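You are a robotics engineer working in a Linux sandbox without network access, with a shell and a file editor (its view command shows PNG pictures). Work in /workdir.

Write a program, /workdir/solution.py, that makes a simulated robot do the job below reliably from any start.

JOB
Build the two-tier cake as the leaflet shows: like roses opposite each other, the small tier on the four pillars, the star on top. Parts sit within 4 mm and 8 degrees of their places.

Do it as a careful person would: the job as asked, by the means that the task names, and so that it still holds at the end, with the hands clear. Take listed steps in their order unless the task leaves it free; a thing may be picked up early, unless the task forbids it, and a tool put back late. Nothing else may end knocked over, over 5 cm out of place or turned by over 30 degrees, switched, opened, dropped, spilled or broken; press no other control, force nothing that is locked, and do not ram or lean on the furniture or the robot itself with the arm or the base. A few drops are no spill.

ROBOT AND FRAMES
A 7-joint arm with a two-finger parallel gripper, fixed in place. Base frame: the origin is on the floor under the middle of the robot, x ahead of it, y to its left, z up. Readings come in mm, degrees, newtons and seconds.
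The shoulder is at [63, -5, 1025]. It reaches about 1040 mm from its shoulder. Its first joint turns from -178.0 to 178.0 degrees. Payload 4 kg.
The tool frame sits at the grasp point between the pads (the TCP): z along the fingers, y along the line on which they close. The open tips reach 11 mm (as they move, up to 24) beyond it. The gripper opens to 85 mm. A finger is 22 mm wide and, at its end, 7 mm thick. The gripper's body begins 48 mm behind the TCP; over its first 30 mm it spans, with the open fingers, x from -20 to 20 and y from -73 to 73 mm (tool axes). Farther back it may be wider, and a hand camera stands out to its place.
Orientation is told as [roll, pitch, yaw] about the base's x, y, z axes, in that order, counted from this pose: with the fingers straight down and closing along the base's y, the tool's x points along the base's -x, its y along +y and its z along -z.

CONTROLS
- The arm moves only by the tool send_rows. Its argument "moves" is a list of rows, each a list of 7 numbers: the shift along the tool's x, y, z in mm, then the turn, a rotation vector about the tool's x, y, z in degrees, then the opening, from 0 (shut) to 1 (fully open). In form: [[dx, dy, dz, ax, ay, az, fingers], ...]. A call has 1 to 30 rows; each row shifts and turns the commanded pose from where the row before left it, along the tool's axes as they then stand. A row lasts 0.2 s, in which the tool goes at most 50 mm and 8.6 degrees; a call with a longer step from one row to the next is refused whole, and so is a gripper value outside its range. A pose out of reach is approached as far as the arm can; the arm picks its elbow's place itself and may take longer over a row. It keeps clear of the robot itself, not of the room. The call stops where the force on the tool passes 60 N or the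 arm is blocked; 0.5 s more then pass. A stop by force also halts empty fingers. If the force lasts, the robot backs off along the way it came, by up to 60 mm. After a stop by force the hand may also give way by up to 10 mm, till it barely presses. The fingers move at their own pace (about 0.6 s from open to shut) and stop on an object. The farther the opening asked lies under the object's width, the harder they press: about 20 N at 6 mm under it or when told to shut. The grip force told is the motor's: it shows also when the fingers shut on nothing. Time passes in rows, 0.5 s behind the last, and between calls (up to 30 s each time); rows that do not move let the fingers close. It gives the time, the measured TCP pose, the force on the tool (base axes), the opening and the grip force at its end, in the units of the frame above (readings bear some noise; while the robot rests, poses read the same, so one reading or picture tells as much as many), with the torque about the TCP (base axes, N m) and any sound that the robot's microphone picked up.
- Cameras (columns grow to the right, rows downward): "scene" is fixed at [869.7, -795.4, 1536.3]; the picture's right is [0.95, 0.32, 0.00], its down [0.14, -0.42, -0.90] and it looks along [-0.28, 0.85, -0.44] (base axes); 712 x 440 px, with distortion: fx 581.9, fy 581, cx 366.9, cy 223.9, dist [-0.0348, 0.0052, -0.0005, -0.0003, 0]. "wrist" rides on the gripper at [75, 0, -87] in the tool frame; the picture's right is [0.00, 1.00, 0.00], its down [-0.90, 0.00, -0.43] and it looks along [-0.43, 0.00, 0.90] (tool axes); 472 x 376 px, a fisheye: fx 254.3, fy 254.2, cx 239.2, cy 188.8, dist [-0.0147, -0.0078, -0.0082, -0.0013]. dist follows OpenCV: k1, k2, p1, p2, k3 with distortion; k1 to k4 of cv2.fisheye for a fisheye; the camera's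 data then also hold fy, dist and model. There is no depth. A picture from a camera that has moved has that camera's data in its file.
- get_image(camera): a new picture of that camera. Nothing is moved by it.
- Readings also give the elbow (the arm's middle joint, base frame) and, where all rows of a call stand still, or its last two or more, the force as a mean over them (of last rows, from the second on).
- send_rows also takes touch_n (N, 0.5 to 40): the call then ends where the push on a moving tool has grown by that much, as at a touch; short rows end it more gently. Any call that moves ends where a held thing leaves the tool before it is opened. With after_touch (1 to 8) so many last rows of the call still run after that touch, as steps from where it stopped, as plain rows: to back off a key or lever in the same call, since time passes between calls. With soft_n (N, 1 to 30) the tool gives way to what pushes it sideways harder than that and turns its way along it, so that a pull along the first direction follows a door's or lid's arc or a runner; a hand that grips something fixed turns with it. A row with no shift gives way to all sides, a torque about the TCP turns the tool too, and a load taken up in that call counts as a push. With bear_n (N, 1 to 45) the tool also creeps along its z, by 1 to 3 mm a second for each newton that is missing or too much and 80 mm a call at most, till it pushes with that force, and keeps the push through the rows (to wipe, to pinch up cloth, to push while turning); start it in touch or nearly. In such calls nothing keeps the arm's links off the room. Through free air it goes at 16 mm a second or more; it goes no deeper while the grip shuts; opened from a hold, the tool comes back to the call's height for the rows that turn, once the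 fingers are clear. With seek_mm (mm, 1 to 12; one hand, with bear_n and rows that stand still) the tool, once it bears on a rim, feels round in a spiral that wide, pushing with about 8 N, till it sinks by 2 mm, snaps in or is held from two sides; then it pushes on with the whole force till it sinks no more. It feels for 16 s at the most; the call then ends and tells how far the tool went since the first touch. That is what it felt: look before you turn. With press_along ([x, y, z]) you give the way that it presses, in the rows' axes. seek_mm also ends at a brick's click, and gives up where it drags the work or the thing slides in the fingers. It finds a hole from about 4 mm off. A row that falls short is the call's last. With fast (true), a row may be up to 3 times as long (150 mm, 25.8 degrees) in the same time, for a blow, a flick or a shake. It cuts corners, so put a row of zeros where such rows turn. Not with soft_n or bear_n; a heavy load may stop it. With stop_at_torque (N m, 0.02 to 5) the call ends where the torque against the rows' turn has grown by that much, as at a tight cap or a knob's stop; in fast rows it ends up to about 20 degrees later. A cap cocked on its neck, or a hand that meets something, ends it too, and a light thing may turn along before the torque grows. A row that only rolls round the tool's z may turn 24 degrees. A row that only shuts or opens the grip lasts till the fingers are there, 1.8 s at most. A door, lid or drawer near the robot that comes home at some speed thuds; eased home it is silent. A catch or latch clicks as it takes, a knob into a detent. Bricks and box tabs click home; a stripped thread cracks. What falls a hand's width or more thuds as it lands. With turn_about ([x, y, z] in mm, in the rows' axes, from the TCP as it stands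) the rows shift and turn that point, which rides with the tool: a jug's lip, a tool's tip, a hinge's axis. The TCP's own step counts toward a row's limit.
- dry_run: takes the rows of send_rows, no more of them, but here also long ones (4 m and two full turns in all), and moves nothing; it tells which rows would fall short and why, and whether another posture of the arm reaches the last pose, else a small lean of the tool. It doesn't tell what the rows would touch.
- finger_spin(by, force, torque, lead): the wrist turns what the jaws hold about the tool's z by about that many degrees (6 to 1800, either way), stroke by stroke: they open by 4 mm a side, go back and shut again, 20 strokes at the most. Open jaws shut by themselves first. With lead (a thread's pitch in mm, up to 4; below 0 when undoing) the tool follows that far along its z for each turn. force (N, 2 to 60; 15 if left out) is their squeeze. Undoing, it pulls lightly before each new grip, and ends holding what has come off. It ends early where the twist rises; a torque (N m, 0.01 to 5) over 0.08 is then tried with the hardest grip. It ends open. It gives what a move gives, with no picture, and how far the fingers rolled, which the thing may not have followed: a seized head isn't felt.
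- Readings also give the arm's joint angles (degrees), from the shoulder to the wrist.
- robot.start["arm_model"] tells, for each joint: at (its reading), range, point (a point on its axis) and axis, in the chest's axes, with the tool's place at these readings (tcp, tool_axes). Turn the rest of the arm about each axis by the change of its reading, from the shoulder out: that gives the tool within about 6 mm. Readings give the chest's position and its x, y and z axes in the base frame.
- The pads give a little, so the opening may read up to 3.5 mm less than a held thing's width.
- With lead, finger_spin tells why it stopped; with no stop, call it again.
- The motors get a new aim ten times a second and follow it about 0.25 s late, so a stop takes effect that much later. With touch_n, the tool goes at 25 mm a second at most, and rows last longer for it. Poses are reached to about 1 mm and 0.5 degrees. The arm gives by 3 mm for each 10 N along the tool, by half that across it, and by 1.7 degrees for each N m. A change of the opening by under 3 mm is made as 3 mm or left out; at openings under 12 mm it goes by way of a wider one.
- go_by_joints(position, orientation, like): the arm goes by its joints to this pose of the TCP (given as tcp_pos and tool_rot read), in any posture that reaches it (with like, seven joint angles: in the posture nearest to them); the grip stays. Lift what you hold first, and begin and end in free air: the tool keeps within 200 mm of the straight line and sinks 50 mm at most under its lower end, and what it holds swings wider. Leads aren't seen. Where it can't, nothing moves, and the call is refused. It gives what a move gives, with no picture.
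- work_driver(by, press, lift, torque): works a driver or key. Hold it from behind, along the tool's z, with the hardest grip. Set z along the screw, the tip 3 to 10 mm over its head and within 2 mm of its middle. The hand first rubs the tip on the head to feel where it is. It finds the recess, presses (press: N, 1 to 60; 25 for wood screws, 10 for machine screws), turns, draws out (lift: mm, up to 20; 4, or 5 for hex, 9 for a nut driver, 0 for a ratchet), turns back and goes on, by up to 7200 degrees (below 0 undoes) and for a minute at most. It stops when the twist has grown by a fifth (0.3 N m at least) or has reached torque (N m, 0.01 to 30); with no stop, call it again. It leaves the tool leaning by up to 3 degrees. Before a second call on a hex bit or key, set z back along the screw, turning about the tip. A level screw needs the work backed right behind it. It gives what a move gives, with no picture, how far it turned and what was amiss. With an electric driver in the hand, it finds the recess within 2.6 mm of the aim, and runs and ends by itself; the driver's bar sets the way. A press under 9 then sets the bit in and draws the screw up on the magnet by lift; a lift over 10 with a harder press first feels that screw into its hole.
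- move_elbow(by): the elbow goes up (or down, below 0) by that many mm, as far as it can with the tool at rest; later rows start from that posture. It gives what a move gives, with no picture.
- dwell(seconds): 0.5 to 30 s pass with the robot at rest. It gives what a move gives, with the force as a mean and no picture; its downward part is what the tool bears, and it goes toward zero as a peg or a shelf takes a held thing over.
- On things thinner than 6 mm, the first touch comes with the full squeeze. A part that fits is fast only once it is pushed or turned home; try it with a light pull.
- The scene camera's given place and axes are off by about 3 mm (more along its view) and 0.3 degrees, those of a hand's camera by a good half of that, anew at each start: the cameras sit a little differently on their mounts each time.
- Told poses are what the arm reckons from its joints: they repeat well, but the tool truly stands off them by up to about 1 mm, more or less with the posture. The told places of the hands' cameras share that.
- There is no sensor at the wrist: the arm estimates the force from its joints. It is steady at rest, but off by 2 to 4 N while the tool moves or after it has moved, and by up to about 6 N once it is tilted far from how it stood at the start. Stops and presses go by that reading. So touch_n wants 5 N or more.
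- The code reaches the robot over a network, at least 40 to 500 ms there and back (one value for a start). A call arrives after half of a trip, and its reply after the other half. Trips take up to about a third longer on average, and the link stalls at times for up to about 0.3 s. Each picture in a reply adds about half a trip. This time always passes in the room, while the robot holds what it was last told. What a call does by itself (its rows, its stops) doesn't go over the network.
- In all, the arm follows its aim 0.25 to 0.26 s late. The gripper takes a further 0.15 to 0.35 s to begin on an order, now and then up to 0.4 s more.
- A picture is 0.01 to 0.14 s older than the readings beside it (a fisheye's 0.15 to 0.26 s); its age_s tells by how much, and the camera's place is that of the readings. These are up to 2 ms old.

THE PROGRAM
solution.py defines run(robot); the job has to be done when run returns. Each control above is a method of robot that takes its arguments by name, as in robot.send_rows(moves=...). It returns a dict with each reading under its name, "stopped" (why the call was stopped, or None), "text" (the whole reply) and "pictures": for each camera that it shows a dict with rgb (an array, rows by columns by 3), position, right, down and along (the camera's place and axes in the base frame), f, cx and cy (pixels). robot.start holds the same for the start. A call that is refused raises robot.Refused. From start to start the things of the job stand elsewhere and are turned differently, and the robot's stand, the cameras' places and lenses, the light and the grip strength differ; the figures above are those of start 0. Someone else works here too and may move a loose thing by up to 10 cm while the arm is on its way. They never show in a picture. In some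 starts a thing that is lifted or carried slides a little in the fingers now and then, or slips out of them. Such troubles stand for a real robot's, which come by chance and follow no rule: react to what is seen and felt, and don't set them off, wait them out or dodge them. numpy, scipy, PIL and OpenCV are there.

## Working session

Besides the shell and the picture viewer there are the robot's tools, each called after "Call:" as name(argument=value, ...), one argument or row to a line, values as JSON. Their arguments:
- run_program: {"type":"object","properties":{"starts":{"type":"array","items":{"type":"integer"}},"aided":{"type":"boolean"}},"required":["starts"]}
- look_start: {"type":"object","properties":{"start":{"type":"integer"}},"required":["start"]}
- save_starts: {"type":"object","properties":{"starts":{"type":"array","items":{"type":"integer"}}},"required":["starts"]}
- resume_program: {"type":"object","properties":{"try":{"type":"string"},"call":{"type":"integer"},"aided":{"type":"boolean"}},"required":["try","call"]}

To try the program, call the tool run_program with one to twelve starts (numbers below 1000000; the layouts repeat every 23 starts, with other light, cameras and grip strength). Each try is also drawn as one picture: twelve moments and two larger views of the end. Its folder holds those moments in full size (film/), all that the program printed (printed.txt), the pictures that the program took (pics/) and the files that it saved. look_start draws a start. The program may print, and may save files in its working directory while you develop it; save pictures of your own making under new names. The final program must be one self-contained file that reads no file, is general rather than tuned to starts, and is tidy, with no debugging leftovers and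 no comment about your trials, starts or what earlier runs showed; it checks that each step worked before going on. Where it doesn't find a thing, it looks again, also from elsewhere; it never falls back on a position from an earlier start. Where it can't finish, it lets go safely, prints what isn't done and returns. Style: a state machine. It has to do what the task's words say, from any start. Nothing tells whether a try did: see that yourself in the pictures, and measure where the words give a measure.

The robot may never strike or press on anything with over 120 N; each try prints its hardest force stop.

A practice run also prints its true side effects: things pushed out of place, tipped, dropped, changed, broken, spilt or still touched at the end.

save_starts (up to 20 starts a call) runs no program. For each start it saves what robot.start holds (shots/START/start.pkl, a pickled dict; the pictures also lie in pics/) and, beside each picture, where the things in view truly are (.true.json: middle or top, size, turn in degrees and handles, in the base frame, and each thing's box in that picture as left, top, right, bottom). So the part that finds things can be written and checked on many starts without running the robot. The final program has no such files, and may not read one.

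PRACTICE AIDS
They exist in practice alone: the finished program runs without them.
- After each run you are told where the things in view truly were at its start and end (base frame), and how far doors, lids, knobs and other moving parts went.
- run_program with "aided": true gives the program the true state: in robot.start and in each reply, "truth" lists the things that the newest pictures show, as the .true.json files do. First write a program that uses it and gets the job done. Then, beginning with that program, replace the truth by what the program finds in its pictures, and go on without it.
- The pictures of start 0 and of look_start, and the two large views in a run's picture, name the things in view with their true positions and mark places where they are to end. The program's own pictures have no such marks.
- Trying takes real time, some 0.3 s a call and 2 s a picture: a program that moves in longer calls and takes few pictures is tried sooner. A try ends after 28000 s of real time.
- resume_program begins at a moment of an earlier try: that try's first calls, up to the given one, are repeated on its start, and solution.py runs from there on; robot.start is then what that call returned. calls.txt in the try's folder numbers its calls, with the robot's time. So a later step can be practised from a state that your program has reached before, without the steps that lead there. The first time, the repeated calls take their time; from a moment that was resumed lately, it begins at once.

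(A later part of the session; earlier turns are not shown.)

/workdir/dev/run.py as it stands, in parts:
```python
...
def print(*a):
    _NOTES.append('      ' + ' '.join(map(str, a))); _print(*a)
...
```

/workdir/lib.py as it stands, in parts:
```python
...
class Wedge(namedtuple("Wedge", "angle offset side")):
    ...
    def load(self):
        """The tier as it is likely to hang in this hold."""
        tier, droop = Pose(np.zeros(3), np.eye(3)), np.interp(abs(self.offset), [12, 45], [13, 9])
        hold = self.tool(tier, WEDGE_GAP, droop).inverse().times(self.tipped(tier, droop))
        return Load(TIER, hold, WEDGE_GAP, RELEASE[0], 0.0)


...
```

```bash
cd /workdir && sed -n 400,730p src/h_job.py; cat src/z_run.py; cat dev/hooks.py dev/run.py; cat fake.py t5.py t46.py t48.py
```

```text
        try:
            tool, sight = self.insert_tool(hole)
        finally:
            self.attempts += 1
        across = tool.times(self.load.hold).R[:, 0]
        hover = HOVER * Z + ((18 if kind is PILLAR else 11) - 6 * (self.attempts % 2)) * sight
        self.planner.travel(tool.shifted(hover), self.load)
        for _ in range(4):
            self.check_load()
            view = arm.look()
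            hole = dark_spot(view, hole, HOLE_SIZE[kind], 5.0)
            if hole is None:
                self.relocate_cake()
                raise Trouble("the hole is not where it was")
            part = self.held_part(view, hole)
            note('tilt', angle_between(part.axis, -Z).round(1), 'hole', hole - self.hole(self.step))
            if angle_between(part.axis, -Z) < 130 / kind.tip:
                break
            tool = upright(kind, hole, across).times(part.inverse()).times(view.tool)
            arm.straight(tool.shifted(hover), step=8.0, swing=3.0)
        else:
            raise Trouble("the part does not come upright")

        tip = part.apply(kind.tip * Z)
        mouth, sight = arm.aim.shifted(hole - tip), unit(tip - view.eye)
        path = line(arm.aim, mouth.shifted(-9 * sight), 5.0)
        path += line(path[-1], mouth.shifted(2.5 * sight), 2.5) + [mouth.shifted(2.5 * sight)]
        path += line(path[-1], mouth.shifted(-7 * Z), 2.0)
        path += line(path[-1], mouth.shifted(-GUIDED[kind] * Z), 4.0)
        arm.feel(path, 5)
        self.check_load()
        note('depth', round(mouth.p[2] - arm.pose.p[2], 1))
        if mouth.p[2] - arm.pose.p[2] < ENTERED:
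            raise Trouble("the part does not go into its hole")
        if kind is ROSE:
            shown = stem_area(arm.look(), arm.aim.times(self.load.hold)) / stem_area(view, part)
            note('stem', round(shown, 2))
            if shown > 0.85:
                self.attempts = MOST_ATTEMPTS
                raise Trouble("the stem has missed its hole")
        self.let_go()
        return State.CHECK

    def relocate_cake(self):
        """Looks whether the large tier still stands where it stood."""
        for view in self.look_round(self.cake.p, 330, 60, 2):
            cake = find_cake(view, self.cake.p[2], self.cake.yaw)
            if cake is not None and length(cake.p - self.cake.p) > 3:
                self.note_cake(cake)

    def seated_part(self, views, seat):
        """The pose of the step's part, standing in its hole at or over its seat; or None."""
        kind = self.step.kind
        if kind is ROSE:
            return standing_rose(views, self.step.colour, seat)
        doubt = (1, 1, 6, 1.5, 1.5, 6 if kind is STAR else 0.1)
        part, score = fit_outline(views, kind.shape, seat, doubt, floor=self.hole(self.step)[2])
        note('score', round(score, 2))
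        return part if score > (CLEAR_OUTLINE if len(views) == 1 else FAINT_OUTLINE) else None

    def check(self):
        """Makes sure that the step's part sits in its place; if it sits badly, takes it again."""
        step, seat = self.step, self.seat(self.step)
        self.things[step.name] = step.kind.solids(seat)
        views = [self.arm.look()]
        self.draw_back()
        part = self.seated_part(views, seat)
        note('seated', part and part.p - seat.p)
        if part is None or not sits_well(part, seat):
            views += self.look_round(seat.p, 130, 100)
            part = self.seated_part(views, seat)
            note('seated again', part and part.p - seat.p)
        if part is not None and sits_well(part, seat):
            self.done.append(step)
            return State.CHOOSE
        del self.things[step.name]
        if part is None:
            self.lost_at = seat.p
            raise Trouble("the part is not in its hole")
        self.target, self.layings = self.note(Part(step.kind, step.colour, part)), self.layings + 1
        return State.FINISH if self.layings > MOST_LAYINGS else State.PICK

    # ---- the small tier -----------------------------------------------------------------
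    def take_posture(self, joints):
        """Goes to these joint angles, high in free air: by the joints, or else by rows."""
        arm, kinematics = self.arm, self.carry.kinematics
        if arm.hop(joints):
            return True
        goal = Pose(*kinematics.tools(joints))
        path = self.planner.level_route(kinematics, arm.aim, goal, arm.opening)
        return path is not None and arm.reaches(path) and arm.glide(path, step=25.0, swing=4.0)

    def enter_gate(self, carry):
        """Takes the posture in which the hand lies level for that carry; False if it can't."""
        self.planner.reset_posture(None)
        self.carry = carry
        for joints in ROUND_THE_MAST * carry.kinematics.behind:
            if not self.take_posture(joints):
                return False
            self.hops.append(joints)
        return self.take_posture(carry.gate)

    def leave_gate(self):
        """Goes back from a level pose, clear of the plate, to the usual posture."""
        arm, planner, carry = self.arm, self.planner, self.carry
        top = Pose(*carry.kinematics.tools(carry.gate))
        if arm.aim.p[2] < top.p[2] - 60 and arm.aim.gap(top)[1] < 120:
            path = planner.level_route(carry.kinematics, arm.aim, top, arm.opening)
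            arm.glide(path or line(arm.aim, arm.aim.shifted(150 * Z)), step=25.0, swing=4.0)
        while self.hops:
            self.take_posture(self.hops.pop())
        home = planner.home(self.cake.p)
        arm.jump(home, arm.kinematics.solve(*stacked([home]))[0][0])
        self.carry = None

    def reach_tier(self):
        """Measures the small tier and brings the level hand beside its plate."""
        arm = self.arm
        arm.grip(FULL_OPENING)
        self.locate_tier(self.look_round(self.tier.p + 25 * Z, 210, 40))
        postures = [Kinematics(arm.robot.start, 90.0, 0.0, behind) for behind in (False, True)]
        arm.grip(WEDGE_STAGES[0][0])
        carries = self.planner.carries(postures, self.tier, self.seat(self.step))
        for carry in itertools.islice(carries, 6):
            note(carry.wedge, carry.kinematics.behind, round(carry.seat.yaw))
            onward = [carry.wedge.tool(self.tier, *stage) for stage in WEDGE_STAGES[::2]]
            onward += carry.way_over[::4]
            onward += [carry.wedge.tool(carry.seat, *RELEASE), carry.way_out[0]]
            if (self.enter_gate(carry) and arm.reaches(carry.way_in)
                    and arm.glide(carry.way_in, step=25.0, swing=4.0) and arm.reaches(onward)):
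                return State.LIFT_TIER
            self.leave_gate()
        raise Trouble("the plate can not be reached")

    def wedge_stages(self, stages):
        for stage in stages:
            if stage[0] != self.arm.asked:
                self.arm.grip(stage[0])
            self.arm.straight(self.carry.wedge.tool(self.tier, *stage), step=1.5, swing=1.0)

    def wedge_plate(self):
        """Closes the fingers on the tipped plate, at more tilt if they press too little or much."""
        arm = self.arm
        self.wedge_stages(WEDGE_STAGES[1:])
        for tilt in WEDGE_TILT + np.array([0.0, 1.5, 3.0]):
            self.wedge_stages([(WEDGE_STAGES[-1][0], tilt)])
            arm.grip(WEDGE_GAP)
            note('closed', tilt, arm.opening, arm.squeeze)
            if not arm.stopped and LEAST_SQUEEZE < arm.squeeze < MOST_SQUEEZE:
                self.wedge_stages([(WEDGE_GAP, tilt)])
                note('settled', arm.opening, arm.squeeze)
                if not arm.stopped and LEAST_SQUEEZE < arm.squeeze < MOST_SQUEEZE - 1:
                    return
        squeeze = arm.squeeze
        arm.grip(WEDGE_STAGES[-1][0])
        raise Trouble(f"the fingers press the plate with {squeeze} N")

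    def lift_tier(self):
        """Wedges the plate between the fingers and lifts the tier off its stand."""
        arm, carry = self.arm, self.carry
        seen, score = fit_outline([arm.look()], TIER_SHAPE, self.tier, (3, 3, 1.5, 0.3, 0.3, 0.1))
        note('side', seen.p - self.tier.p, round(score, 2))
        if (score < max(0.46 - 0.05 * self.troubles, CLEAR_OUTLINE)
                or length(seen.p - self.tier.p) > 6):
            raise Trouble("the small tier has moved")
        self.tier = Pose(seen.p, self.tier.R)
        entry = carry.wedge.tool(self.tier, *WEDGE_STAGES[0])
        entry = entry.shifted(-1.5 * carry.wedge.way(self.tier))
        if not arm.feel(line(arm.aim, entry, 4.0), 8):
            raise Trouble("the fingers met something")
        self.load = carry.wedge.load()
        self.wedge_plate()
        arm.straight(arm.aim.shifted(TIER_LIFT * Z), step=4.0)
        if arm.squeeze > MOST_SQUEEZE:
            raise Trouble(f"the fingers press the plate with {arm.squeeze} N")
        expected = self.droop()
        self.measure_hold(arm.look())
        if self.droop() > MOST_DROOP + self.troubles:
            raise Trouble("the small tier hangs too steeply")
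        if self.droop() > expected + 3:
            way = self.planner.way_over(carry.kinematics, arm.aim, carry.seat, self.load)
            if way is not None and arm.reaches(way):
                self.carry = carry._replace(way_over=way)
            elif self.droop() > expected + 7:
                raise Trouble("there is no way for the small tier as it hangs")
        return State.SET_TIER

    def droop(self):
        return angle_between(self.arm.aim.times(self.load.hold).axis, Z)

    def measure_hold(self, view):
        """Measures how the tier hangs, counted from the commanded pose."""
        tier, score = fit_outline([view], TIER_SHAPE, self.arm.aim.times(self.load.hold),
                                  (3, 3, 1.5, 4, 4, 0.1), view.tool)
        note('hold', tier.apply(26 * Z), round(angle_between(tier.axis, Z), 1), round(score, 2), self.arm.squeeze, self.arm.opening)
        if score < CLEAR_OUTLINE:
            raise Trouble("the small tier does not hang in the fingers as it should")
        self.load = self.load._replace(hold=self.arm.aim.inverse().times(tier))

    def set_tier(self):
        """Lowers the plate's far hole over its peg, then tips the plate down onto the others."""
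        arm, carry = self.arm, self.carry
        if not arm.glide(carry.way_over, step=12.0, swing=2.0):
            raise Trouble("the arm did not arrive over the pillars")
        for _ in range(2):
            view = arm.look()
            self.measure_hold(view)
            cake, score = fit_outline([view], PILLARS_SHAPE, self.cake, (2, 2, 1.5, 0.1, 0.1, 0.1))
            note('pillars', cake.p - self.cake.p, round(score, 2))
            seat = carry.seat.shifted((cake.p - self.cake.p) * (score > FAINT_OUTLINE))
            tool = perching_tool(seat, self.load.hold, arm.aim)
            arm.straight(tool.shifted(17.0 * Z), step=3.0, swing=1.0)
        self.set_down(seat)
        way_out = carry.way_out[0].p - carry.wedge.tool(carry.seat, *RELEASE).p
        arm.straight(arm.aim.shifted(way_out), step=5.0)
        self.leave_gate()
        return State.CHECK_TIER

    def set_down(self, seat):
        """Perches the plate's far side, then lowers its near side on the opened lower finger."""
        arm = self.arm
        tool = perching_tool(seat, self.load.hold, arm.aim)
        arm.straight(tool.shifted(3.5 * Z), step=1.5, swing=1.0)
        tier, lower = tool.times(self.load.hold), -np.sign(tool.R[2, 1]) * Y
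        borne = tier.local(tool.apply(finger_tip(WEDGE_GAP) * Z + self.load.width / 2 * lower))
        for opening, share in ((15.0, 0.35), (RELEASE[0], 0.0)):
            arm.grip(opening)
            place = perched(seat, unit(Z + share * (tier.axis - Z))).apply(borne * [1, 1, 0])
            fingertip = finger_tip(opening) * Z + opening / 2 * lower
            arm.straight(Pose(place - tool.R @ fingertip, tool.R), step=1.5)
        self.load = None
        self.note_tier(seat)
        arm.straight(arm.aim.shifted(-2.5 * Z))

    def check_tier(self):
        """Makes sure that the plate lies on the pillars' caps."""
        seat = nearest_quarter(self.seat(self.step), self.tier.yaw)
        self.arm.grip(FULL_OPENING)
        views = self.look_round(seat.p + TIER_HEIGHT * Z, 170, 70)
        tier, score = fit_outline(views, TIER_SHAPE, seat.shifted(4 * Z), (4, 4, 5, 4, 4, 0.1))
        note('seat', tier.p - seat.p, round(angle_between(tier.axis, Z), 1), round(score, 2))
        if score < FAINT_OUTLINE:
            raise Trouble("the small tier does not show on the pillars")
        self.note_tier(tier)
        if (length(tier.p - seat.p) > 3.5 or tier.p[2] > seat.p[2] + 2.2
                or angle_between(tier.axis, Z) > 2.2):
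            return State.NUDGE_TIER if self.nudges < MOST_NUDGES else State.FINISH
        self.done.append(self.step)
        return State.CHOOSE

    def nudge_tier(self):
        """Pushes the plate's rim back where it stands out, so that its holes find the pegs."""
        arm, seat = self.arm, self.seat(self.step)
        self.nudges += 1
        way = unit((self.tier.p - seat.p) * [1, 1, 0])
        rim = seat.p + (PLATE_RADIUS + FINGER_WIDTH / 2 - min(0.6 * self.nudges, 2.0)) * way
        options = [[Pose(rim + (finger_tip(0) - 5) * Z + offset, axes(-Z, side * way))
                    for offset in (18 * way + 70 * Z, 18 * way, 0 * way)] for side in (1, -1)]
        costs = self.planner.costs(options, 0, 3, 10, ignored=["small tier"])
        if np.isinf(costs.min()):
            raise Trouble("the plate's rim can not be reached")
        above, beside, end = options[costs.argmin()]
        arm.grip(0)
        self.planner.travel(above)
        if arm.feel(line(above, beside, 5.0), 8):
            arm.feel(line(beside, end, 1.0), 6)
        arm.follow(line(arm.aim, beside, 5.0) + line(beside, above, 10.0))
        return State.CHECK_TIER

    def put_tier_back(self):
        """Returns the tier to its stand, if it is held, and draws the fingers away from it."""
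        arm, carry = self.arm, self.carry
        if self.load is not None:
            here = int(np.argmin([length(pose.p - arm.aim.p) for pose in carry.way_over]))
            if here > 2:
                arm.glide(carry.way_over[here::-1], step=12.0, swing=2.0)
            self.wedge_stages([(arm.asked, 9.0)] + WEDGE_STAGES[-2::-1])
            self.load = None
        if length(arm.aim.p - carry.way_in[-1].p) < 100:
            arm.straight(carry.way_in[-1], step=5.0)
        self.leave_gate()

    # ---- when a step has not worked -----------------------------------------------------
    def recover(self):
        """Brings the hand back into free air and tells where to begin again."""
        arm = self.arm
        arm.rest()
        if self.step is None:
            return State.SURVEY if self.troubles < 4 else State.FINISH
        if self.carry is not None:
            self.put_tier_back()
        elif self.step.kind is TIER:
            if self.tier.p[2] > self.cake.p[2] and self.troubles <= MOST_TROUBLES:
                return State.CHECK_TIER
        elif self.load is not None and arm.opening > self.load.width / 2:
            tip = arm.aim.times(self.load.hold).apply(self.load.kind.tip * Z)
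            if tip[2] < self.hole(self.step)[2] + 40:
                arm.straight(arm.aim.shifted(35 * Z), step=8.0)
            if self.places is None and (self.attempts < MOST_ATTEMPTS
                                        or self.load.kind not in TO_LAY):
                return State.INSERT if self.troubles <= MOST_TROUBLES else State.FINISH
            self.places = self.planner.resting_places(self.target, self.load.kind, self.bench)
            return State.LAY
        else:
            if self.load is not None:
                self.lost_at, self.load = arm.aim.apply(self.load.hold.p), None
            if self.planner.gaps([arm.aim], arm.opening)[0] < 20:
                arm.grip(max(arm.asked, arm.opening + SPARE_OPENING))
                self.draw_back()
        return State.CHOOSE

    def finish(self):
        """Lets go of what is held, lifts the hand clear and tells what is not done."""
        arm = self.arm
        try:
            if self.carry is not None:
                self.put_tier_back()
            if self.load is not None:
                arm.straight(arm.aim.shifted((self.bench.p[2] - arm.aim.p[2]) * Z), touch_n=6)
                self.let_go()
                self.draw_back()
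            self.planner.try_travel(self.planner.home())
        except (Trouble, arm.robot.Refused) as trouble:
            print(f"clearing the hand: {trouble}")
        missing = [step.name for step in STEPS if step not in self.done]
        print("Not done: " + ", ".join(missing) if missing else "The cake is built.")
        return State.DONE


def run(robot):
    Job(robot).run()


# ===== development hooks =====
import pickle as _pk
np.set_printoptions(precision=1, suppress=True, linewidth=200)
_LOG = []
_STATE = {'call': 0, 'truth': None, 'tag': ''}
class _Spy:
    def __init__(s, robot): s._r = robot; s.start = robot.start; s.Refused = robot.Refused
    def __getattr__(s, name):
        f = getattr(s._r, name)
        def call(**k):
            _STATE['call'] += 1
            o = f(**k)
            if 'truth' in o: _STATE['truth'] = o['truth']
            if name == 'dry_run':
                if 'fall short' in o['text']: note('   dry:', o['text'][:260])
            elif name != 'get_image':
                _STATE['last'] = {a: b for a, b in o.items() if a not in ('pictures', 'truth')}
                _CALLS.append('%d %s n=%s %s t=%s p=%s r=%s F=%s T=%s w=%s g=%s j=%s %s %s' % (_STATE['call'], name, len(k.get('moves', [])), {a: b for a, b in k.items() if a != 'moves'}, o.get('time_s'), o.get('tcp_pos'), o.get('tool_rot'), o.get('ft_force'), o.get('ft_torque'), o.get('grip_width'), o.get('grip_force'), o.get('joint angles'), o.get('stopped'), [l for l in o['text'].split('\n') if l.split(':')[0] not in _STD]))
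                extra = [l for l in o['text'].split('\n') if l.split(':')[0] not in _STD and 'joints allow' not in l and 'mean force' not in l and 'stops so far' not in l and not l.startswith('stopped')]
                if o.get('stopped') or extra: print('   call', _STATE['call'], (o.get('stopped') or '')[:70], extra, o.get('ft_force'))
            return o
        return call
_CALLS = []
_STD = ('time_s', 'tcp_pos', 'tool_rot', 'ft_force', 'ft_torque', 'grip_width', 'grip_force', 'joint angles', 'elbow', 'chest position', 'chest axes')
_look = Arm.look
def _spy_look(self):
    v = _look(self)
    import inspect
    v.tag = _STATE['tag'] or '/'.join(f.function for f in inspect.stack()[1:4][::-1])
    v.n = len(_LOG)
    _LOG.append(dict(tag=v.tag, call=_STATE['call'], rgb=v.rgb.astype(np.uint8), told=tuple(v.told), tool=tuple(v.tool), opening=v.opening, focal=v.focal, centre=v.centre, lens=v.lens, mount=self.mount.copy(), truth=_STATE['truth'], last=_STATE.get('last'), hold=(lambda l: l and tuple(l.hold))(getattr(_STATE.get('job'),'load',None)), step=(lambda x: x and x.name)(getattr(_STATE.get('job'),'step',None))))
    return v
Arm.look = _spy_look
def _save():
    for i in range(0, len(_LOG), 60): _pk.dump(_LOG[i:i + 60], open('views%02d.pkl' % (i // 60), 'wb'))
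    open('moves.txt', 'w').write('\n'.join(_CALLS))
import time as _time, traceback as _tb
_SKIP = globals().get('_SKIP', ())
def _wrap(name):
    f = getattr(Job, name)
    def g(self):
        t = _time.process_time(); c = _STATE['call']; n = len(_LOG); r = None
        try:
            r = f(self); return r
        finally:
            l = self.load; x = ''
            if l is not None: x = 'hold %s ax %s w %s' % (l.hold.p, l.hold.axis.round(2).tolist(), self.arm.opening)
            if name in ('find',) and self.target in self.parts: p = self.parts[self.target].pose; x = '%s tilt %.0f' % (self.bench.local(p.p), angle_between(p.axis, -Z))
            _NOTES.append('%s/%s c%d v%d-%d cpu%.0f t%s %s' % (self.step.name if self.step else '', name, c, n, len(_LOG), _time.process_time() - t, (_STATE.get('last') or {}).get('time_s'), x))
    setattr(Job, name, g)
_NOTES = []
for _s in State:
    if hasattr(Job, _s.name.lower()): _wrap(_s.name.lower())
_print = print
def print(*a):
    _NOTES.append('      ' + ' '.join(map(str, a))); _print(*a)
def note(*a): _NOTES.append('      ' + ' '.join(map(str, a)))
def run(robot):
    job = Job(_Spy(robot)); _STATE['job'] = job
    for s in _SKIP: STEPS.remove([x for x in STEPS if x.name == s][0])
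    try: job.run()
    except Exception: print(_tb.format_exc()[-1500:])
    finally:
        _save(); open('notes.txt', 'w').write('\n'.join(_NOTES) + '\n')
        _pk.dump(dict(cake=job.cake and tuple(job.cake), bench=job.bench and tuple(job.bench), tier=job.tier and tuple(job.tier), mount=job.arm.mount), open('job.pkl', 'wb'))
from offline import *
import types
def fakejob(run, done=0):
    from t5 import load
    J=pickle.load(open('runs/'+run+'/job.pkl','rb')); V=views(run)
    st=load(int(run.split('start')[1])%23)
    job=Job(types.SimpleNamespace(start=st,Refused=Exception)); job.bench=Pose(*J['bench']); job.done=STEPS[:done]; job.step=STEPS[done]
    job.things['mast']=[Cylinder(np.r_[MAST,0],Z,MAST_RADIUS,0,2000)]
    job.note_cake(Pose(*J['cake'])); job.things.update(fixtures(job.bench))
    lf=find_leaflet(V[:7],job.bench,job.cake)
    if lf: job.things['leaflet']=leaflet_solids(lf)
    for kind in (PILLAR,STAR):
        for pose in in_sockets(kind,job.bench): job.note(Part(kind,None,pose))
    job.arm.aim=job.planner.home(job.bench.p); job.arm.opening=85
    return job,V
from offline import *
from tools_view import truth, load
import time,sys
class Fake:
    def __init__(s,st): s.start=st
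def world(s):
    T=truth(s); st=[t for t in T if 'star' in t['name']][0]; B=level_pose(*st['centre'][:2],850,-45)
    arm=Arm(Fake(load(s))); P=Planner(arm); arm.aim=P.home()
    P.things['mast']=[Cylinder(np.r_[MAST,0],Z,MAST_RADIUS,0,2000)]; P.things.update(fixtures(B)); L=[t for t in T if 'large' in t['name']]
    cake=nearest_quarter(level_pose(*L[0]['centre'][:2],932,L[0]['yaw']),-45)
    P.things['cake']=cake_solids(cake); P.things['leaflet']=leaflet_solids(leaflet_frame(B,-280,max(215,B.local(cake.p)[1]+140),0))
    tier=Pose(B.apply([-541,0,45]),B.R); P.things['tier']=TIER.solids(tier)
    for i,(x,y) in enumerate(RACK_PILLAR_SOCKETS): P.things['p%d'%i]=PILLAR.solids(upright(PILLAR,B.apply([x,y,5])))
    P.things['star']=STAR.solids(upright(STAR,B.apply([0,0,5]),B.R[:,0]))
    R=[]
    for t in T:
        if 'rose' in t['name']:
            ax=heading(t['yaw']+90)*sin(t['tilt'])-Z*cos(t['tilt']); c=np.array(t['centre'])
            if 60<t['tilt']<80: c[2]+=2
            R.append((t['name'][0],Pose(c-15.5*ax,axes(ax,Z+.01*X)))); P.things['r%d'%(len(R)-1)]=ROSE.solids(R[-1][1])
    if s==7: R.append(('p',Pose(B.apply([120,31+4,13]),axes(heading(113.),Z)))); P.things['r3']=ROSE.solids(R[-1][1])
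    return P,B,cake,tier,R
if __name__=='__main__':
  sl=lambda l:np.degrees(np.arctan2(l.hold.R[0,2],l.hold.R[2,2])).round()
  for s in map(int,sys.argv[1:]) if len(sys.argv)>1 else range(23):
    P,B,cake,tier,R=world(s); t0=time.time(); out=[]
    for i,(c,r) in enumerate(R):
        n='r%d'%i; hole=cake.apply(CAKE_HOLES[0 if c=='y' else 1])
        pl=P.plan_pick(n,r,TO_INSERT[ROSE],lambda l:P.insert_options(l,hole,20,X)[1].min())
        if pl is not None and pl[0]<3.5: out.append('%s direct %d %.1f'%(c,sl(pl[2]),pl[0])); continue
        places=P.resting_places(n,ROSE,B)
        pl=P.plan_pick(n,r,TO_LAY[ROSE],lambda l:P.lay_options(n,l,places[:12]+places[12::8])[1].min())
        if pl is None: out.append(c+' NONE %s'%B.local(r.p)); continue
        t,co=P.lay_options(n,pl[2].squared(),places); k=co.argmin(); q=places[k//2][1]
        out.append('%s lay %d/%d d%d w%d %.1f>(%d,%d,a%d %.1f)'%(c,angle_between(pl[2].hold.axis,Z),np.degrees(np.arcsin(pl[2].hold.axis[1])).round(),pl[2].hold.apply([0,0,28*(pl[2].width==5)])[2],pl[2].width,pl[0],*B.local(q.p)[:2],wrap(bearing(q.axis)+45),places[k//2][0]))
    print('%2d'%s,' | '.join(out),'t%.0f'%(time.time()-t0),flush=True)
def tier_world(s):
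    P,B,cake,tier,R=world(s)
    for k in list(P.things):
        if k[0] in 'rp' and k!='rack': del P.things[k]
    P.things['small tier']=P.things.pop('tier')
    for i,h in enumerate(cake.apply(CAKE_HOLES)):
        k=ROSE if i<4 else PILLAR
        P.things['s%d'%i]=k.solids(upright(k,h-SEATED[k]*Z))
    return P,B,cake,tier
from t44 import *
import cv2
def case(s,x,y,d,tilt=90):
    P,B,cake,tier,R=world(s)
    for k in list(P.things):
        if k[0]=='r' and k!='rack': del P.things[k]
    r=along_axis(B.apply([x,y,13.3]),heading(np.float64(d-45))*sin(tilt)-Z*cos(tilt)); P.things['r']=ROSE.solids(r)
    if P.room(r.apply(np.outer([0,15,28,40],Z)),['r','counter']).__sub__([12,2,2,1]).min()<0: return
    out=plan(P,B,'r',r,TO_LAY[ROSE],P.resting_places('r',ROSE,B))
    if 'NONE' in out or float(out.split('cost')[1].split()[0])>8.5:
        t0=time.process_time(); p=P.plan_push('r',r)
        out+=' | push '+('NONE' if p is None else '%s->%s axis %s'%(B.local(p[0].apply(24.7*Z)).round(),B.local(p[0].apply(24.7*Z)+p[1]).round(),(p[0].axis@B.R).round(1)))+' t%.0f'%(time.process_time()-t0)
    print(s,(x,y,d,tilt),out,flush=True)
if __name__=='__main__':
    if sys.argv[1]=='0':
        for c in [(12,145,-56,-111),(12,145,-14,90,76),(21,62,34,135,73),(3,145,10,-90),(5,145,-30,90,72),(6,145,40,90,72),(1,0,34,0,72),(1,60,34,180,72),(1,112,34,170,72)]: case(*c)
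    else:
        g=np.random.default_rng(int(sys.argv[1]))
        for i in range(int(sys.argv[2])):
            x,y=[(g.uniform(-150,150),g.uniform(34,60)),(g.uniform(-150,220),g.uniform(-120,-95)),(g.uniform(143,150),g.uniform(-90,90)),(g.uniform(-190,-143),g.uniform(-100,60))][g.integers(4)]
            case(int(g.integers(23)),round(x),round(y),round(g.uniform(-180,180)),int(g.choice([90,90,72])))
from t44 import *
P,B,cake,tier,R=world(21)
for c,r in R: print(c,B.local(r.p).round(),wrap(bearing(r.axis)+45).round(),angle_between(r.axis,-Z).round())
print('shoulder',B.local(P.kinematics.shoulder))
for k in list(P.things):
    if k[0]=='r' and k!='rack': del P.things[k]
r=along_axis(B.apply([62,34,13.3]),heading(np.float64(135-45))*sin(73)-Z*cos(73)); P.things['r']=ROSE.solids(r)
res=[]
for l in TO_LAY[ROSE]:
    G=around(r,l.hold,ROSE.rolls); st=P.kinematics.margins(*stacked(G)); g=P.gaps(G,l.opening,ignored=['r'])
    sc=np.minimum(st,g); i=sc.argmax()
    res.append((sc[i],st[i],g[i],l,G[i]))
res.sort(key=lambda x:-x[0])
for sc,st,g,l,G in res[:10]:
    who={n:round(clearance(s,*stacked([G]),hand_spheres(l.opening))[0],1) for n,s in P.things.items() if n!='r'}
    print(round(st,1),round(g,1),'w',l.width,l.opening,'slant',angle_between(l.hold.axis,Z).round(),'axis',(G.axis@B.R).round(2),{n:v for n,v in who.items() if v<5})
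```

```bash
cd /workdir && cat runs/051_start67/notes.txt | cut -c1-220 | head -90; cat t44.py; cat offline.py | head -40
```

```text
/survey c0 v0-12 cpu4 t66.0 
back pink rose/choose c48 v12-12 cpu0 t66.0 
back pink rose/find c48 v12-15 cpu1 t85.6 [ -8.5 119.7  13.3] tilt 89
      cost 2.6
back pink rose/pick c61 v15-16 cpu6 t107.7 hold [ 0.  0. 20.] ax [-0.97, 0.0, 0.26] w 25.9
back pink rose/lay c70 v16-16 cpu0 t117.0 
back pink rose/choose c75 v16-16 cpu0 t117.0 
back pink rose/find c75 v16-19 cpu1 t132.9 [ 62.7 152.4  13.3] tilt 88
      cost 2.5
back pink rose/pick c88 v19-20 cpu1 t149.9 hold [-3.  0. 19.] ax [0.47, 0.0, 0.88] w 25.7
      tilt 0.8 hole [-0.1 -0.1 -0. ]
      depth 20.0
      stem 0.16
back pink rose/insert c97 v20-22 cpu1 t164.2 
      seated [ 0.   0.  -0.2]
back pink rose/check c105 v22-23 cpu0 t167.8 
left yellow rose/choose c108 v23-23 cpu0 t167.8 
left yellow rose/find c108 v23-26 cpu1 t185.3 [62.6 33.7 13.3] tilt 72
      cost 16.5
left yellow rose/pick c121 v26-27 cpu18 t215.5 
      left yellow rose: the fingers shut to 16.5 mm
left yellow rose/recover c128 v27-27 cpu0 t220.4 
left yellow rose/choose c131 v27-27 cpu0 t220.4 
left yellow rose/find c131 v27-30 cpu1 t237.1 [68.7 32.1 13.3] tilt 72
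      cost 16.9
left yellow rose/pick c144 v30-30 cpu17 t262.2 
      left yellow rose: no clear way to the next pose
left yellow rose/recover c148 v30-30 cpu0 t263.9 
left yellow rose/choose c149 v30-30 cpu0 t263.9 
left yellow rose/find c149 v30-33 cpu1 t281.6 [68.2 32.6 13.3] tilt 70
      cost 13.2
left yellow rose/pick c162 v33-33 cpu22 t309.6 
      left yellow rose: no clear way to the next pose
left yellow rose/recover c166 v33-33 cpu0 t311.6 
left yellow rose/choose c167 v33-33 cpu0 t311.6 
left yellow rose/find c167 v33-36 cpu1 t326.1 [68.4 32.  13.3] tilt 70
      cost 16.7
         call 186 stopped in row 11: the force on the tool changed by as much as was ask [] [-3.7, 0.4, 2.8]
left yellow rose/pick c180 v36-37 cpu22 t361.5 
      left yellow rose: the fingers shut to 16.5 mm
left yellow rose/recover c188 v37-37 cpu0 t366.4 
left yellow rose/choose c191 v37-37 cpu0 t366.4 
left yellow rose/find c191 v37-40 cpu1 t383.0 [72.8 32.6 13.3] tilt 70
left yellow rose/pick c204 v40-40 cpu19 t383.0 
left yellow rose/push c204 v40-41 cpu0 t417.6 
left yellow rose/choose c213 v41-41 cpu0 t417.6 
left yellow rose/find c213 v41-44 cpu1 t435.1 [85.8 31.3 13.3] tilt 71
left yellow rose/pick c226 v44-44 cpu19 t435.1 
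      left yellow rose: the part can not be reached
left yellow rose/recover c226 v44-44 cpu0 t456.5 
left yellow rose/choose c227 v44-44 cpu0 t456.5 
left yellow rose/find c227 v44-47 cpu1 t473.2 [145.  173.3  13.3] tilt 92
      cost 5.2
left yellow rose/pick c240 v47-48 cpu11 t500.5 hold [-27.    0.   14.8] ax [0.97, 0.0, 0.26] w 5.1
         call 251 stopped in row 10: the held thing left the tool; the commanded pose is [] [-1.3, -0.2, 1.8]
left yellow rose/lay c249 v48-48 cpu1 t504.2 hold [-27.    0.   14.8] ax [0.97, 0.0, 0.26] w 0.0
      left yellow rose: the arm did not arrive (stopped in row 10: the held thing left the tool; the commanded pose is now the measured one)
left yellow rose/recover c251 v48-48 cpu0 t505.5 
left yellow rose/choose c252 v48-48 cpu0 t505.5 
left yellow rose/find c252 v48-55 cpu2 t540.7 [86.8 30.5 13.3] tilt 74
      cost 10.0
left yellow rose/pick c281 v55-56 cpu20 t577.5 hold [-31.9   0.   12.5] ax [0.97, 0.0, 0.26] w 5.1
left yellow rose/lay c290 v56-56 cpu3 t577.5 hold [-31.9   0.   12.5] ax [0.97, 0.0, 0.26] w 5.1
      left yellow rose: no clear way up
left yellow rose/recover c290 v56-56 cpu3 t583.8 hold [-31.9   0.   12.5] ax [0.97, 0.0, 0.26] w 5.1
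left yellow rose/lay c292 v56-56 cpu3 t583.8 hold [-31.9   0.   12.5] ax [0.97, 0.0, 0.26] w 5.1
      left yellow rose: no clear way up
left yellow rose/recover c292 v56-56 cpu2 t592.4 hold [-31.9   0.   12.5] ax [0.97, 0.0, 0.26] w 5.1
         dry: would fall short: row 1, 2, 3, 4, 5, 6, 8, 11 (row 1: joint 4 at its end (1 is at the shoulder); short by 3.0 mm and 0.0 degrees; another posture of the arm reaches the last pose)
         dry: would fall short: row 2, 3 (row 2: joint 4 at its end (1 is at the shoulder); short by 8.0 mm and 1.0 degrees; another posture of the arm reaches the last pose)
         call 297  ['out of reach, approached as far as the arm can: row 1 (row 1: joint 4 at its end (1 is at the shoulder); short by 10.0 mm and 0.0 degrees)'] [-0.5, -1.3, 0.6]
left yellow rose/lay c294 v56-56 cpu2 t598.0 hold [-31.9   0.   12.5] ax [0.97, 0.0, 0.26] w 5.1
      left yellow rose: no clear way up
         call 299  ['out of reach, approached as far as the arm can: row 1 (row 1: joint 4 at its end (1 is at the shoulder); short by 3.0 mm and 0.0 degrees)'] [0.3, -0.3, 1.1]
left yellow rose/recover c297 v56-56 cpu3 t600.1 hold [-31.9   0.   12.5] ax [0.97, 0.0, 0.26] w 5.1
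         dry: would fall short: row 1, 2, 3, 4, 5, 6, 8 (row 1: joint 4 at its end (1 is at the shoulder); short by 6.0 mm and 0.0 degrees; another posture of the arm reaches the last pose)
         dry: would fall short: row 1, 2, 3, 4 (row 1: joint 4 at its end (1 is at the shoulder); short by 5.0 mm and 0.0 degrees; another posture of the arm reaches the last pose)
         call 302  ['out of reach, approached as far as the arm can: row 1 (row 1: joint 4 at its end (1 is at the shoulder); short by 12.0 mm and 0.0 degrees)'] [-0.7, -0.9, 0.7]
left yellow rose/lay c299 v56-56 cpu2 t606.4 hold [-31.9   0.   12.5] ax [0.97, 0.0, 0.26] w 5.1
      left yellow rose: no clear way up
         call 304  ['out of reach, approached as far as the arm can: row 1 (row 1: joint 4 at its end (1 is at the shoulder); short by 3.0 mm and 0.0 degrees)'] [-0.3, 0.0, -0.8]
left yellow rose/recover c302 v56-56 cpu3 t608.6 hold [-31.9   0.   12.5] ax [0.97, 0.0, 0.26] w 5.1
         dry: would fall short: row 2, 3 (row 2: joint 4 at its end (1 is at the shoulder); short by 29.0 mm and 1.0 degrees; another posture of the arm reaches the last pose)
         call 306  ['out of reach, approached as far as the arm can: row 1 (row 1: joint 4 at its end (1 is at the shoulder); short by 12.0 mm and 0.0 degrees)'] [-0.6, 0.4, -1.1]
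left yellow rose/lay c304 v56-56 cpu1 t614.0 hold [-31.9   0.   12.5] ax [0.97, 0.0, 0.26] w 5.1
      left yellow rose: no clear way up
left yellow rose/recover c306 v56-56 cpu3 t615.3 hold [-31.9   0.   12.5] ax [0.97, 0.0, 0.26] w 5.1
         dry: would fall short: row 1, 2, 3, 4, 5, 6, 8 (row 1: joint 4 at its end (1 is at the shoulder); short by 6.0 mm and 0.0 degrees; another posture of the arm reaches the last pose)
         dry: would fall short: row 1, 2, 3 (row 1: joint 4 at its end (1 is at the shoulder); short by 5.0 mm and 0.0 degrees; another posture of the arm reaches the last pose)
         call 310  ['out of reach, approached as far as the arm can: row 1 (row 1: joint 4 at its end (1 is at the shoulder); short by 12.0 mm and 0.0 degrees)'] [-1.3, -0.4, -0.7]
from t5 import *
import lib
def tight(p): return p[1]<68 and p[2]<25
def plan(P,B,n,r,choices,places):
    t0=time.process_time()
    pl=P.plan_pick(n,r,choices,lambda l:P.lay_options(n,l,places[:12]+places[12::8])[1].min())
    if pl is None: return 'NONE t%.0f'%(time.process_time()-t0)
    l=pl[2]; al=28*(l.width==5)
    return 'slant %d skew %d at %s w%d tilt %d cost %.1f t%.0f'%(angle_between(l.hold.axis,Z),np.degrees(np.arcsin(l.hold.axis[1])).round(),l.hold.apply([0,0,al]).round(),l.width,angle_between(pl[1].axis,-Z),pl[0],time.process_time()-t0)
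if __name__=='__main__':
  for s in map(int,sys.argv[1:]):
    P,B,cake,tier,R=world(s)
    for i,(c,r) in enumerate(R):
        if tight(B.local(r.p)):
            n='r%d'%i; places=P.resting_places(n,ROSE,B)
            print(s,B.local(r.p).round(),'dir %d tilt %d:'%(wrap(bearing(r.axis)+45),angle_between(r.axis,-Z)),plan(P,B,n,r,TO_LAY[ROSE],places),flush=True)
import pickle, glob, json, numpy as np, cv2
import lib
from lib import *
np.set_printoptions(precision=1, suppress=True, linewidth=200)
def views(run, mount=None):
    if not run.startswith('runs'): run=(glob.glob('/workdir/runs/%s_*'%run)+glob.glob('/workdir/runs/%s'%run))[0]
    L=sum([pickle.load(open(f,'rb')) for f in sorted(glob.glob(run+'/views*.pkl'))],[]); out=[]
    for n,d in enumerate(L):
        v=View.__new__(View); v.rgb=d['rgb'].astype(np.float32); v.told=Pose(*d['told']); v.tool=Pose(*d['tool']); v.opening=d['opening']
        v.focal,v.centre,v.lens=d['focal'],d['centre'],d['lens']; v.mount=d['mount'] if mount is None else mount; v.tag=d['tag']; v.tints={}; v.n=n; v.call=d['call']; v.last=d['last']; v.hold=d.get('hold') and Pose(*d['hold']); v.step=d.get('step')
        t=d['truth']; v.truth=t['things'] if isinstance(t,dict) else t
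        out.append(v)
    return out
def bgr(v): return np.ascontiguousarray(v.rgb.astype(np.uint8)[...,::-1])
def sheet(ims,out='/workdir/v/a.png',cols=4,scale=1.0,labels=None):
    ims=[cv2.resize(i,None,fx=scale,fy=scale,interpolation=cv2.INTER_CUBIC if scale>1 else cv2.INTER_AREA) for i in ims]
    ims=[i if i.ndim==3 else cv2.cvtColor(i,cv2.COLOR_GRAY2BGR) for i in ims]
    if labels:
        for i,l in zip(ims,labels): cv2.putText(i,str(l),(3,13),0,.45,(0,0,0),3); cv2.putText(i,str(l),(3,13),0,.45,(0,255,0),1)
    h=max(i.shape[0] for i in ims); w=max(i.shape[1] for i in ims)
    ims=[cv2.copyMakeBorder(i,0,h-i.shape[0],0,w-i.shape[1],0) for i in ims]
    while len(ims)%cols: ims.append(np.zeros_like(ims[0]))
    cv2.imwrite(out,np.vstack([np.hstack(ims[i:i+cols]) for i in range(0,len(ims),cols)]))
def crop(v,pt,r=40,im=None):
    c=v.project(np.array(pt,float)) if len(pt)==3 else pt
    return cv2.getRectSubPix(bgr(v) if im is None else im,(2*r+1,2*r+1),(round(float(c[0])),round(float(c[1]))))
def picview(path, mount, opening):
    """A view from a saved picture and its json."""
    d=json.load(open(path[:-4]+'.json')); d['rgb']=cv2.imread(path)[...,::-1]
    v=View(d,None,opening,np.array(mount,float))
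    cam=Pose(np.array([75.,0,-87]),np.column_stack([[0,1,0],unit([-.9,0,-.43]),unit([-.43,0,.9])]))
    V0=views('012')[0]; cam=V0.tool.inverse().times(V0.told)
    v.tool=v.told.times(cam.inverse()); return v
def draw(v,pts,s=3,col=(0,255,0),im=None):
    im=cv2.resize(bgr(v),None,fx=s,fy=s,interpolation=cv2.INTER_CUBIC) if im is None else im
    for p in (v.project(pts)+.5)*s-.5: cv2.circle(im,(int(round(p[0])),int(round(p[1]))),1,col,-1)
    return im
```

```bash
cd /workdir && cat runs/046_start21/notes.txt | cut -c1-200 | head -50; cat mv.py; cat t51.py
```

```text
/survey c0 v0-11 cpu6 t57.1 
back pink rose/choose c44 v11-11 cpu0 t57.1 
back pink rose/find c44 v11-14 cpu1 t74.9 [ -8.4 120.   13.3] tilt 90
      cost 2.6
back pink rose/pick c57 v14-15 cpu8 t98.3 hold [ 0.  0. 20.] ax [-0.97, 0.0, 0.26] w 25.5
back pink rose/lay c66 v15-15 cpu1 t107.0 
back pink rose/choose c71 v15-15 cpu0 t107.0 
back pink rose/find c71 v15-18 cpu1 t122.2 [ 60.1 156.8  13.3] tilt 90
      cost 2.8
back pink rose/pick c84 v18-19 cpu1 t138.7 hold [-3.  0. 19.] ax [0.47, 0.0, 0.88] w 25.5
      tilt 0.8 hole [0.3 0.  0. ]
      depth 20.5
      stem 0.2
back pink rose/insert c93 v19-21 cpu1 t152.3 
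      seated [0.  0.  0.1]
back pink rose/check c101 v21-22 cpu0 t155.5 
left yellow rose/choose c104 v22-22 cpu0 t155.5 
left yellow rose/find c104 v22-25 cpu1 t170.7 [62.2 33.9 13.3] tilt 73
      cost 10.5
left yellow rose/pick c117 v25-26 cpu25 t211.8 hold [ 5.  0. 19.] ax [-1.0, -0.0, 0.0] w 26.7
left yellow rose/lay c126 v26-26 cpu1 t227.3 
left yellow rose/choose c132 v26-26 cpu0 t227.3 
left yellow rose/find c132 v26-29 cpu1 t245.5 [ 3.1 86.9 13.3] tilt 89
      cost 2.4
left yellow rose/pick c145 v29-30 cpu5 t263.3 hold [ 0.  0. 16.] ax [1.0, 0.0, 0.0] w 25.2
left yellow rose/lay c154 v30-30 cpu1 t272.5 
left yellow rose/choose c159 v30-30 cpu0 t272.5 
left yellow rose/find c159 v30-33 cpu1 t288.9 [54.9 90.5 13.3] tilt 90
      cost 2.8
left yellow rose/pick c172 v33-34 cpu1 t304.7 hold [-3.  0. 19.] ax [0.47, 0.0, 0.88] w 25.2
      tilt 1.7 hole [ 0.1 -0.2  0. ]
      depth 20.8
      stem 0.22
left yellow rose/insert c181 v34-36 cpu1 t317.8 
      seated [0.  0.  0.1]
left yellow rose/check c189 v36-37 cpu0 t321.1 
right yellow rose/choose c192 v37-37 cpu0 t321.1 
right yellow rose/find c192 v37-40 cpu1 t335.8 [145.1 173.4  13.3] tilt 90
      cost 5.1
right yellow rose/pick c205 v40-41 cpu11 t363.4 hold [ 0.  0. 23.] ax [1.0, 0.0, 0.0] w 25.2
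right yellow rose/lay c214 v41-41 cpu1 t374.2 
right yellow rose/choose c219 v41-41 cpu0 t374.2 
right yellow rose/find c219 v41-44 cpu1 t390.1 [-0.2 90.2 13.3] tilt 89
      cost 3.8
right yellow rose/pick c232 v44-45 cpu1 t404.4 hold [-3.  0. 19.] ax [0.59, 0.0, 0.81] w 25.2
      tilt 2.6 hole [ 0.3 -0.   0. ]
      depth 19.7
      stem 0.32
right yellow rose/insert c241 v45-47 cpu1 t418.5 
      seated [0.  0.  0.3]
import sys,re,glob
d=glob.glob('runs/%s*'%sys.argv[1])[0]; a,b=int(sys.argv[2]),int(sys.argv[3])
for l in open(d+'/moves.txt'):
    n=int(l.split()[0])
    if a<=n<=b:
        l=re.sub(r' j=\[[^\]]*\]','',l); l=re.sub(r"\['mean force.*",'',l).replace('send_rows ','').replace('{} ','').replace(', ',',')
        if len(sys.argv)<5: l=re.sub(r' T=\[[^\]]*\]','',l)
        print(l.strip()[:175])
from fake import *
job,V=fakejob('046_start17',8); print(job.things['leaflet'][0].frame.p)
for v in V:
    if v.tag.endswith('lift_tier') or 'lift_tier' in v.tag:
        T=[t for t in v.truth if 'small' in t['name']][0]
        print(v.tag, fit_outline([v],TIER_SHAPE,level_pose(*T['centre'][:2],895,-45),(3,3,1.5,.3,.3,.1))[1]); break
```

```bash
cd /workdir && awk '$1>=281 && $1<=297' runs/051_start67/moves.txt | cut -c1-330; awk '$1>=144 && $1<=149' runs/051_start67/moves.txt | cut -c1-330; python3 - <<'E'
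import pickle
st=pickle.load(open('shots/21/start.pkl','rb'))
print(st['arm_model']['range'])
E
cat sv.py; python3 sv.py 051_start67 23-25 26 36 55; ls runs/051_start67
```

```text
282 send_rows n=1 {} t=562.6 p=[668.3, 81.6, 1007.2] r=[-16.8, 2.3, 126.6] F=[-1.2, -1.3, 0.0] T=[-0.05, -0.11, 0.07] w=11.9 g=0.1 j=[10.8, 32.5, 12.2, 72.0, -16.3, 61.8, -48.5] None ['mean force: [-1.19, -1.29, -0.08]', "joints allow a turn about the tool's z of: [140.0, -270.0]"]
284 send_rows n=23 {} t=568.5 p=[725.3, 114.3, 920.2] r=[-0.6, -1.1, -96.8] F=[-0.3, -0.6, -0.4] T=[-0.03, 0.02, 0.2] w=11.9 g=0.0 j=[8.2, 60.7, -8.1, 30.0, 7.9, 90.5, 70.9] None ["joints allow a turn about the tool's z of: [260.0, -110.0]"]
285 dwell n=0 {'seconds': 0.5} t=569.8 p=[725.5, 114.2, 920.7] r=[-0.6, -1.1, -96.9] F=[-0.4, -0.5, -0.4] T=[-0.06, 0.0, 0.2] w=11.9 g=0.0 j=[8.2, 60.7, -8.1, 30.0, 7.8, 90.4, 70.9] None ['mean force: [-0.4, -0.51, -0.3]']
287 send_rows n=11 {'touch_n': 8} t=573.1 p=[724.7, 114.1, 874.7] r=[-0.6, -1.1, -96.9] F=[0.4, 0.0, -0.5] T=[-0.1, 0.02, 0.23] w=11.9 g=0.0 j=[7.8, 61.4, -8.1, 36.8, 8.0, 83.0, 70.3] None ["joints allow a turn about the tool's z of: [260.0, -110.0]"]
288 send_rows n=1 {} t=574.4 p=[724.9, 114.1, 876.2] r=[-0.6, -1.1, -96.9] F=[-0.2, 0.3, -0.4] T=[-0.15, -0.02, 0.21] w=5.1 g=34.9 j=[7.8, 61.3, -8.1, 36.7, 8.0, 83.2, 70.3] None ['mean force: [-0.07, 0.23, -0.55]', "joints allow a turn about the tool's z of: [260.0, -110.0]"]
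289 send_rows n=1 {} t=575.3 p=[724.9, 114.1, 876.2] r=[-0.6, -1.1, -96.9] F=[0.1, 0.3, -0.3] T=[-0.16, -0.01, 0.22] w=5.1 g=35.0 j=[7.8, 61.4, -8.1, 36.7, 8.0, 83.2, 70.3] None ['mean force: [-0.05, 0.27, -0.37]', "joints allow a turn about the tool's z of: [260.0, -110.0]"]
290 send_rows n=7 {} t=577.5 p=[725.0, 114.7, 920.1] r=[-0.6, -1.1, -96.9] F=[-0.4, -1.2, 0.0] T=[0.19, -0.11, 0.12] w=5.1 g=34.8 j=[8.2, 60.7, -8.1, 30.1, 7.9, 90.4, 70.8] None ["joints allow a turn about the tool's z of: [260.0, -110.0]"]
291 dwell n=0 {'seconds': 0.5} t=581.8 p=[725.1, 114.7, 920.2] r=[-0.6, -1.1, -96.9] F=[-0.5, -1.3, 0.0] T=[0.19, -0.13, 0.11] w=5.1 g=34.2 j=[8.2, 60.7, -8.1, 30.1, 7.9, 90.4, 70.8] None ['mean force: [-0.49, -1.24, -0.02]']
292 send_rows n=6 {} t=583.8 p=[725.1, 114.3, 955.1] r=[-0.6, -1.1, -96.9] F=[0.0, 0.3, 0.0] T=[-0.04, 0.03, 0.16] w=5.1 g=35.2 j=[8.7, 61.2, -7.9, 22.5, 7.8, 97.5, 71.5] None ["joints allow a turn about the tool's z of: [250.0, -110.0]"]
293 dwell n=0 {'seconds': 0.5} t=590.5 p=[725.2, 114.2, 955.3] r=[-0.6, -1.1, -96.9] F=[0.1, 0.4, 0.0] T=[-0.08, 0.04, 0.16] w=5.1 g=34.6 j=[8.6, 61.2, -7.9, 22.5, 7.8, 97.4, 71.5] None ['mean force: [-0.03, 0.33, -0.01]']
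294 send_rows n=6 {} t=592.4 p=[725.1, 114.5, 990.2] r=[-0.6, -1.1, -96.9] F=[-1.4, -1.3, -0.2] T=[0.05, -0.02, 0.1] w=5.1 g=34.4 j=[9.6, 64.7, -7.4, 8.2, 7.9, 108.2, 72.7] None ["joints allow a turn about the tool's z of: [250.0, -100.0]"]
297 send_rows n=13 {} t=598.0 p=[728.7, 115.5, 990.8] r=[-0.4, -0.7, -96.9] F=[-0.5, -1.3, 0.6] T=[-0.08, 0.09, 0.15] w=5.1 g=34.3 j=[9.9, 67.2, -4.9, 2.1, 5.4, 111.3, 73.3] None ['out of reach, approached as far as the arm can: row 1 (row 1: joint 4 at its end (1 is at the shoulder); short by 10.0 mm and 0.0 degrees)', "joints 
145 send_rows n=1 {} t=255.9 p=[721.4, 107.0, 1029.4] r=[2.3, 5.7, 170.9] F=[-2.2, 0.1, 0.8] T=[-0.12, -0.23, 0.28] w=34.3 g=0.1 j=[18.9, 54.1, 37.2, 27.1, -26.8, 98.0, -11.0] None ['mean force: [-2.23, 0.09, 0.77]', "joints allow a turn about the tool's z of: [170.0, -190.0]"]
147 send_rows n=11 {} t=259.4 p=[485.0, 68.5, 1215.2] r=[-0.2, 15.0, -170.9] F=[0.4, 1.1, 0.2] T=[-0.24, 0.12, 0.03] w=34.3 g=0.0 j=[42.0, 6.1, 39.3, 72.0, -5.6, 88.3, 5.2] None ["joints allow a turn about the tool's z of: [220.0, -170.0]"]
148 go_by_joints n=0 {'position': [484.6499914073525, 68.24444882931462, 1214.8], 'orientation': [0.0, 15.000000000000009, -170.86808692681336], 'like': [9.13191307318662, 5.9296067114153805, -7.995651558464761e-15, 71.1306557302226, 1.9919015867804938e-15, 87.93973755836198, -3.782274849409647e-15]} t=262.2 p=[485.2, 68.4, 1214
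149 dwell n=0 {'seconds': 0.5} t=263.9 p=[485.2, 68.6, 1214.8] r=[-0.2, 15.0, -170.9] F=[-1.2, -0.3, 0.1] T=[-0.13, -0.17, 0.22] w=34.3 g=0.0 j=[11.3, 5.9, 2.9, 71.2, -0.7, 87.9, 0.7] None ['mean force: [-1.21, -0.29, 0.19]']
[[-175.0, 175.0], [-126.0, 126.0], [-175.0, 175.0], [2.0, 145.0], [-175.0, 175.0], [-117.0, 117.0], [-175.0, 175.0]]
# usage: sv.py run i j k-l ...  -> sheet of logged views
from offline import *
import sys
a=sys.argv[1:]; V=views(a[0]); idx=[]; kw=dict(cols=3,scale=1.0); cr=None
for s in a[1:]:
    if s.startswith('c='): kw['cols']=int(s[2:])
    elif s.startswith('s='): kw['scale']=float(s[2:])
    elif s.startswith('r='): cr=int(s[2:])
    elif '-' in s: x,y=map(int,s.split('-')); idx+=range(x,min(y+1,len(V)))
    else: idx.append(int(s))
ims=[bgr(V[i]) if cr is None else crop(V[i],V[i].tool.apply([5,0,45]),cr) for i in idx]
sheet(ims,labels=['%d %s'%(i,V[i].tag.split('/')[-1]) for i in idx],**kw)
calls.txt
film
film.png
job.pkl
moves.txt
notes.txt
pics
printed.txt
solution.py
views00.pkl
```

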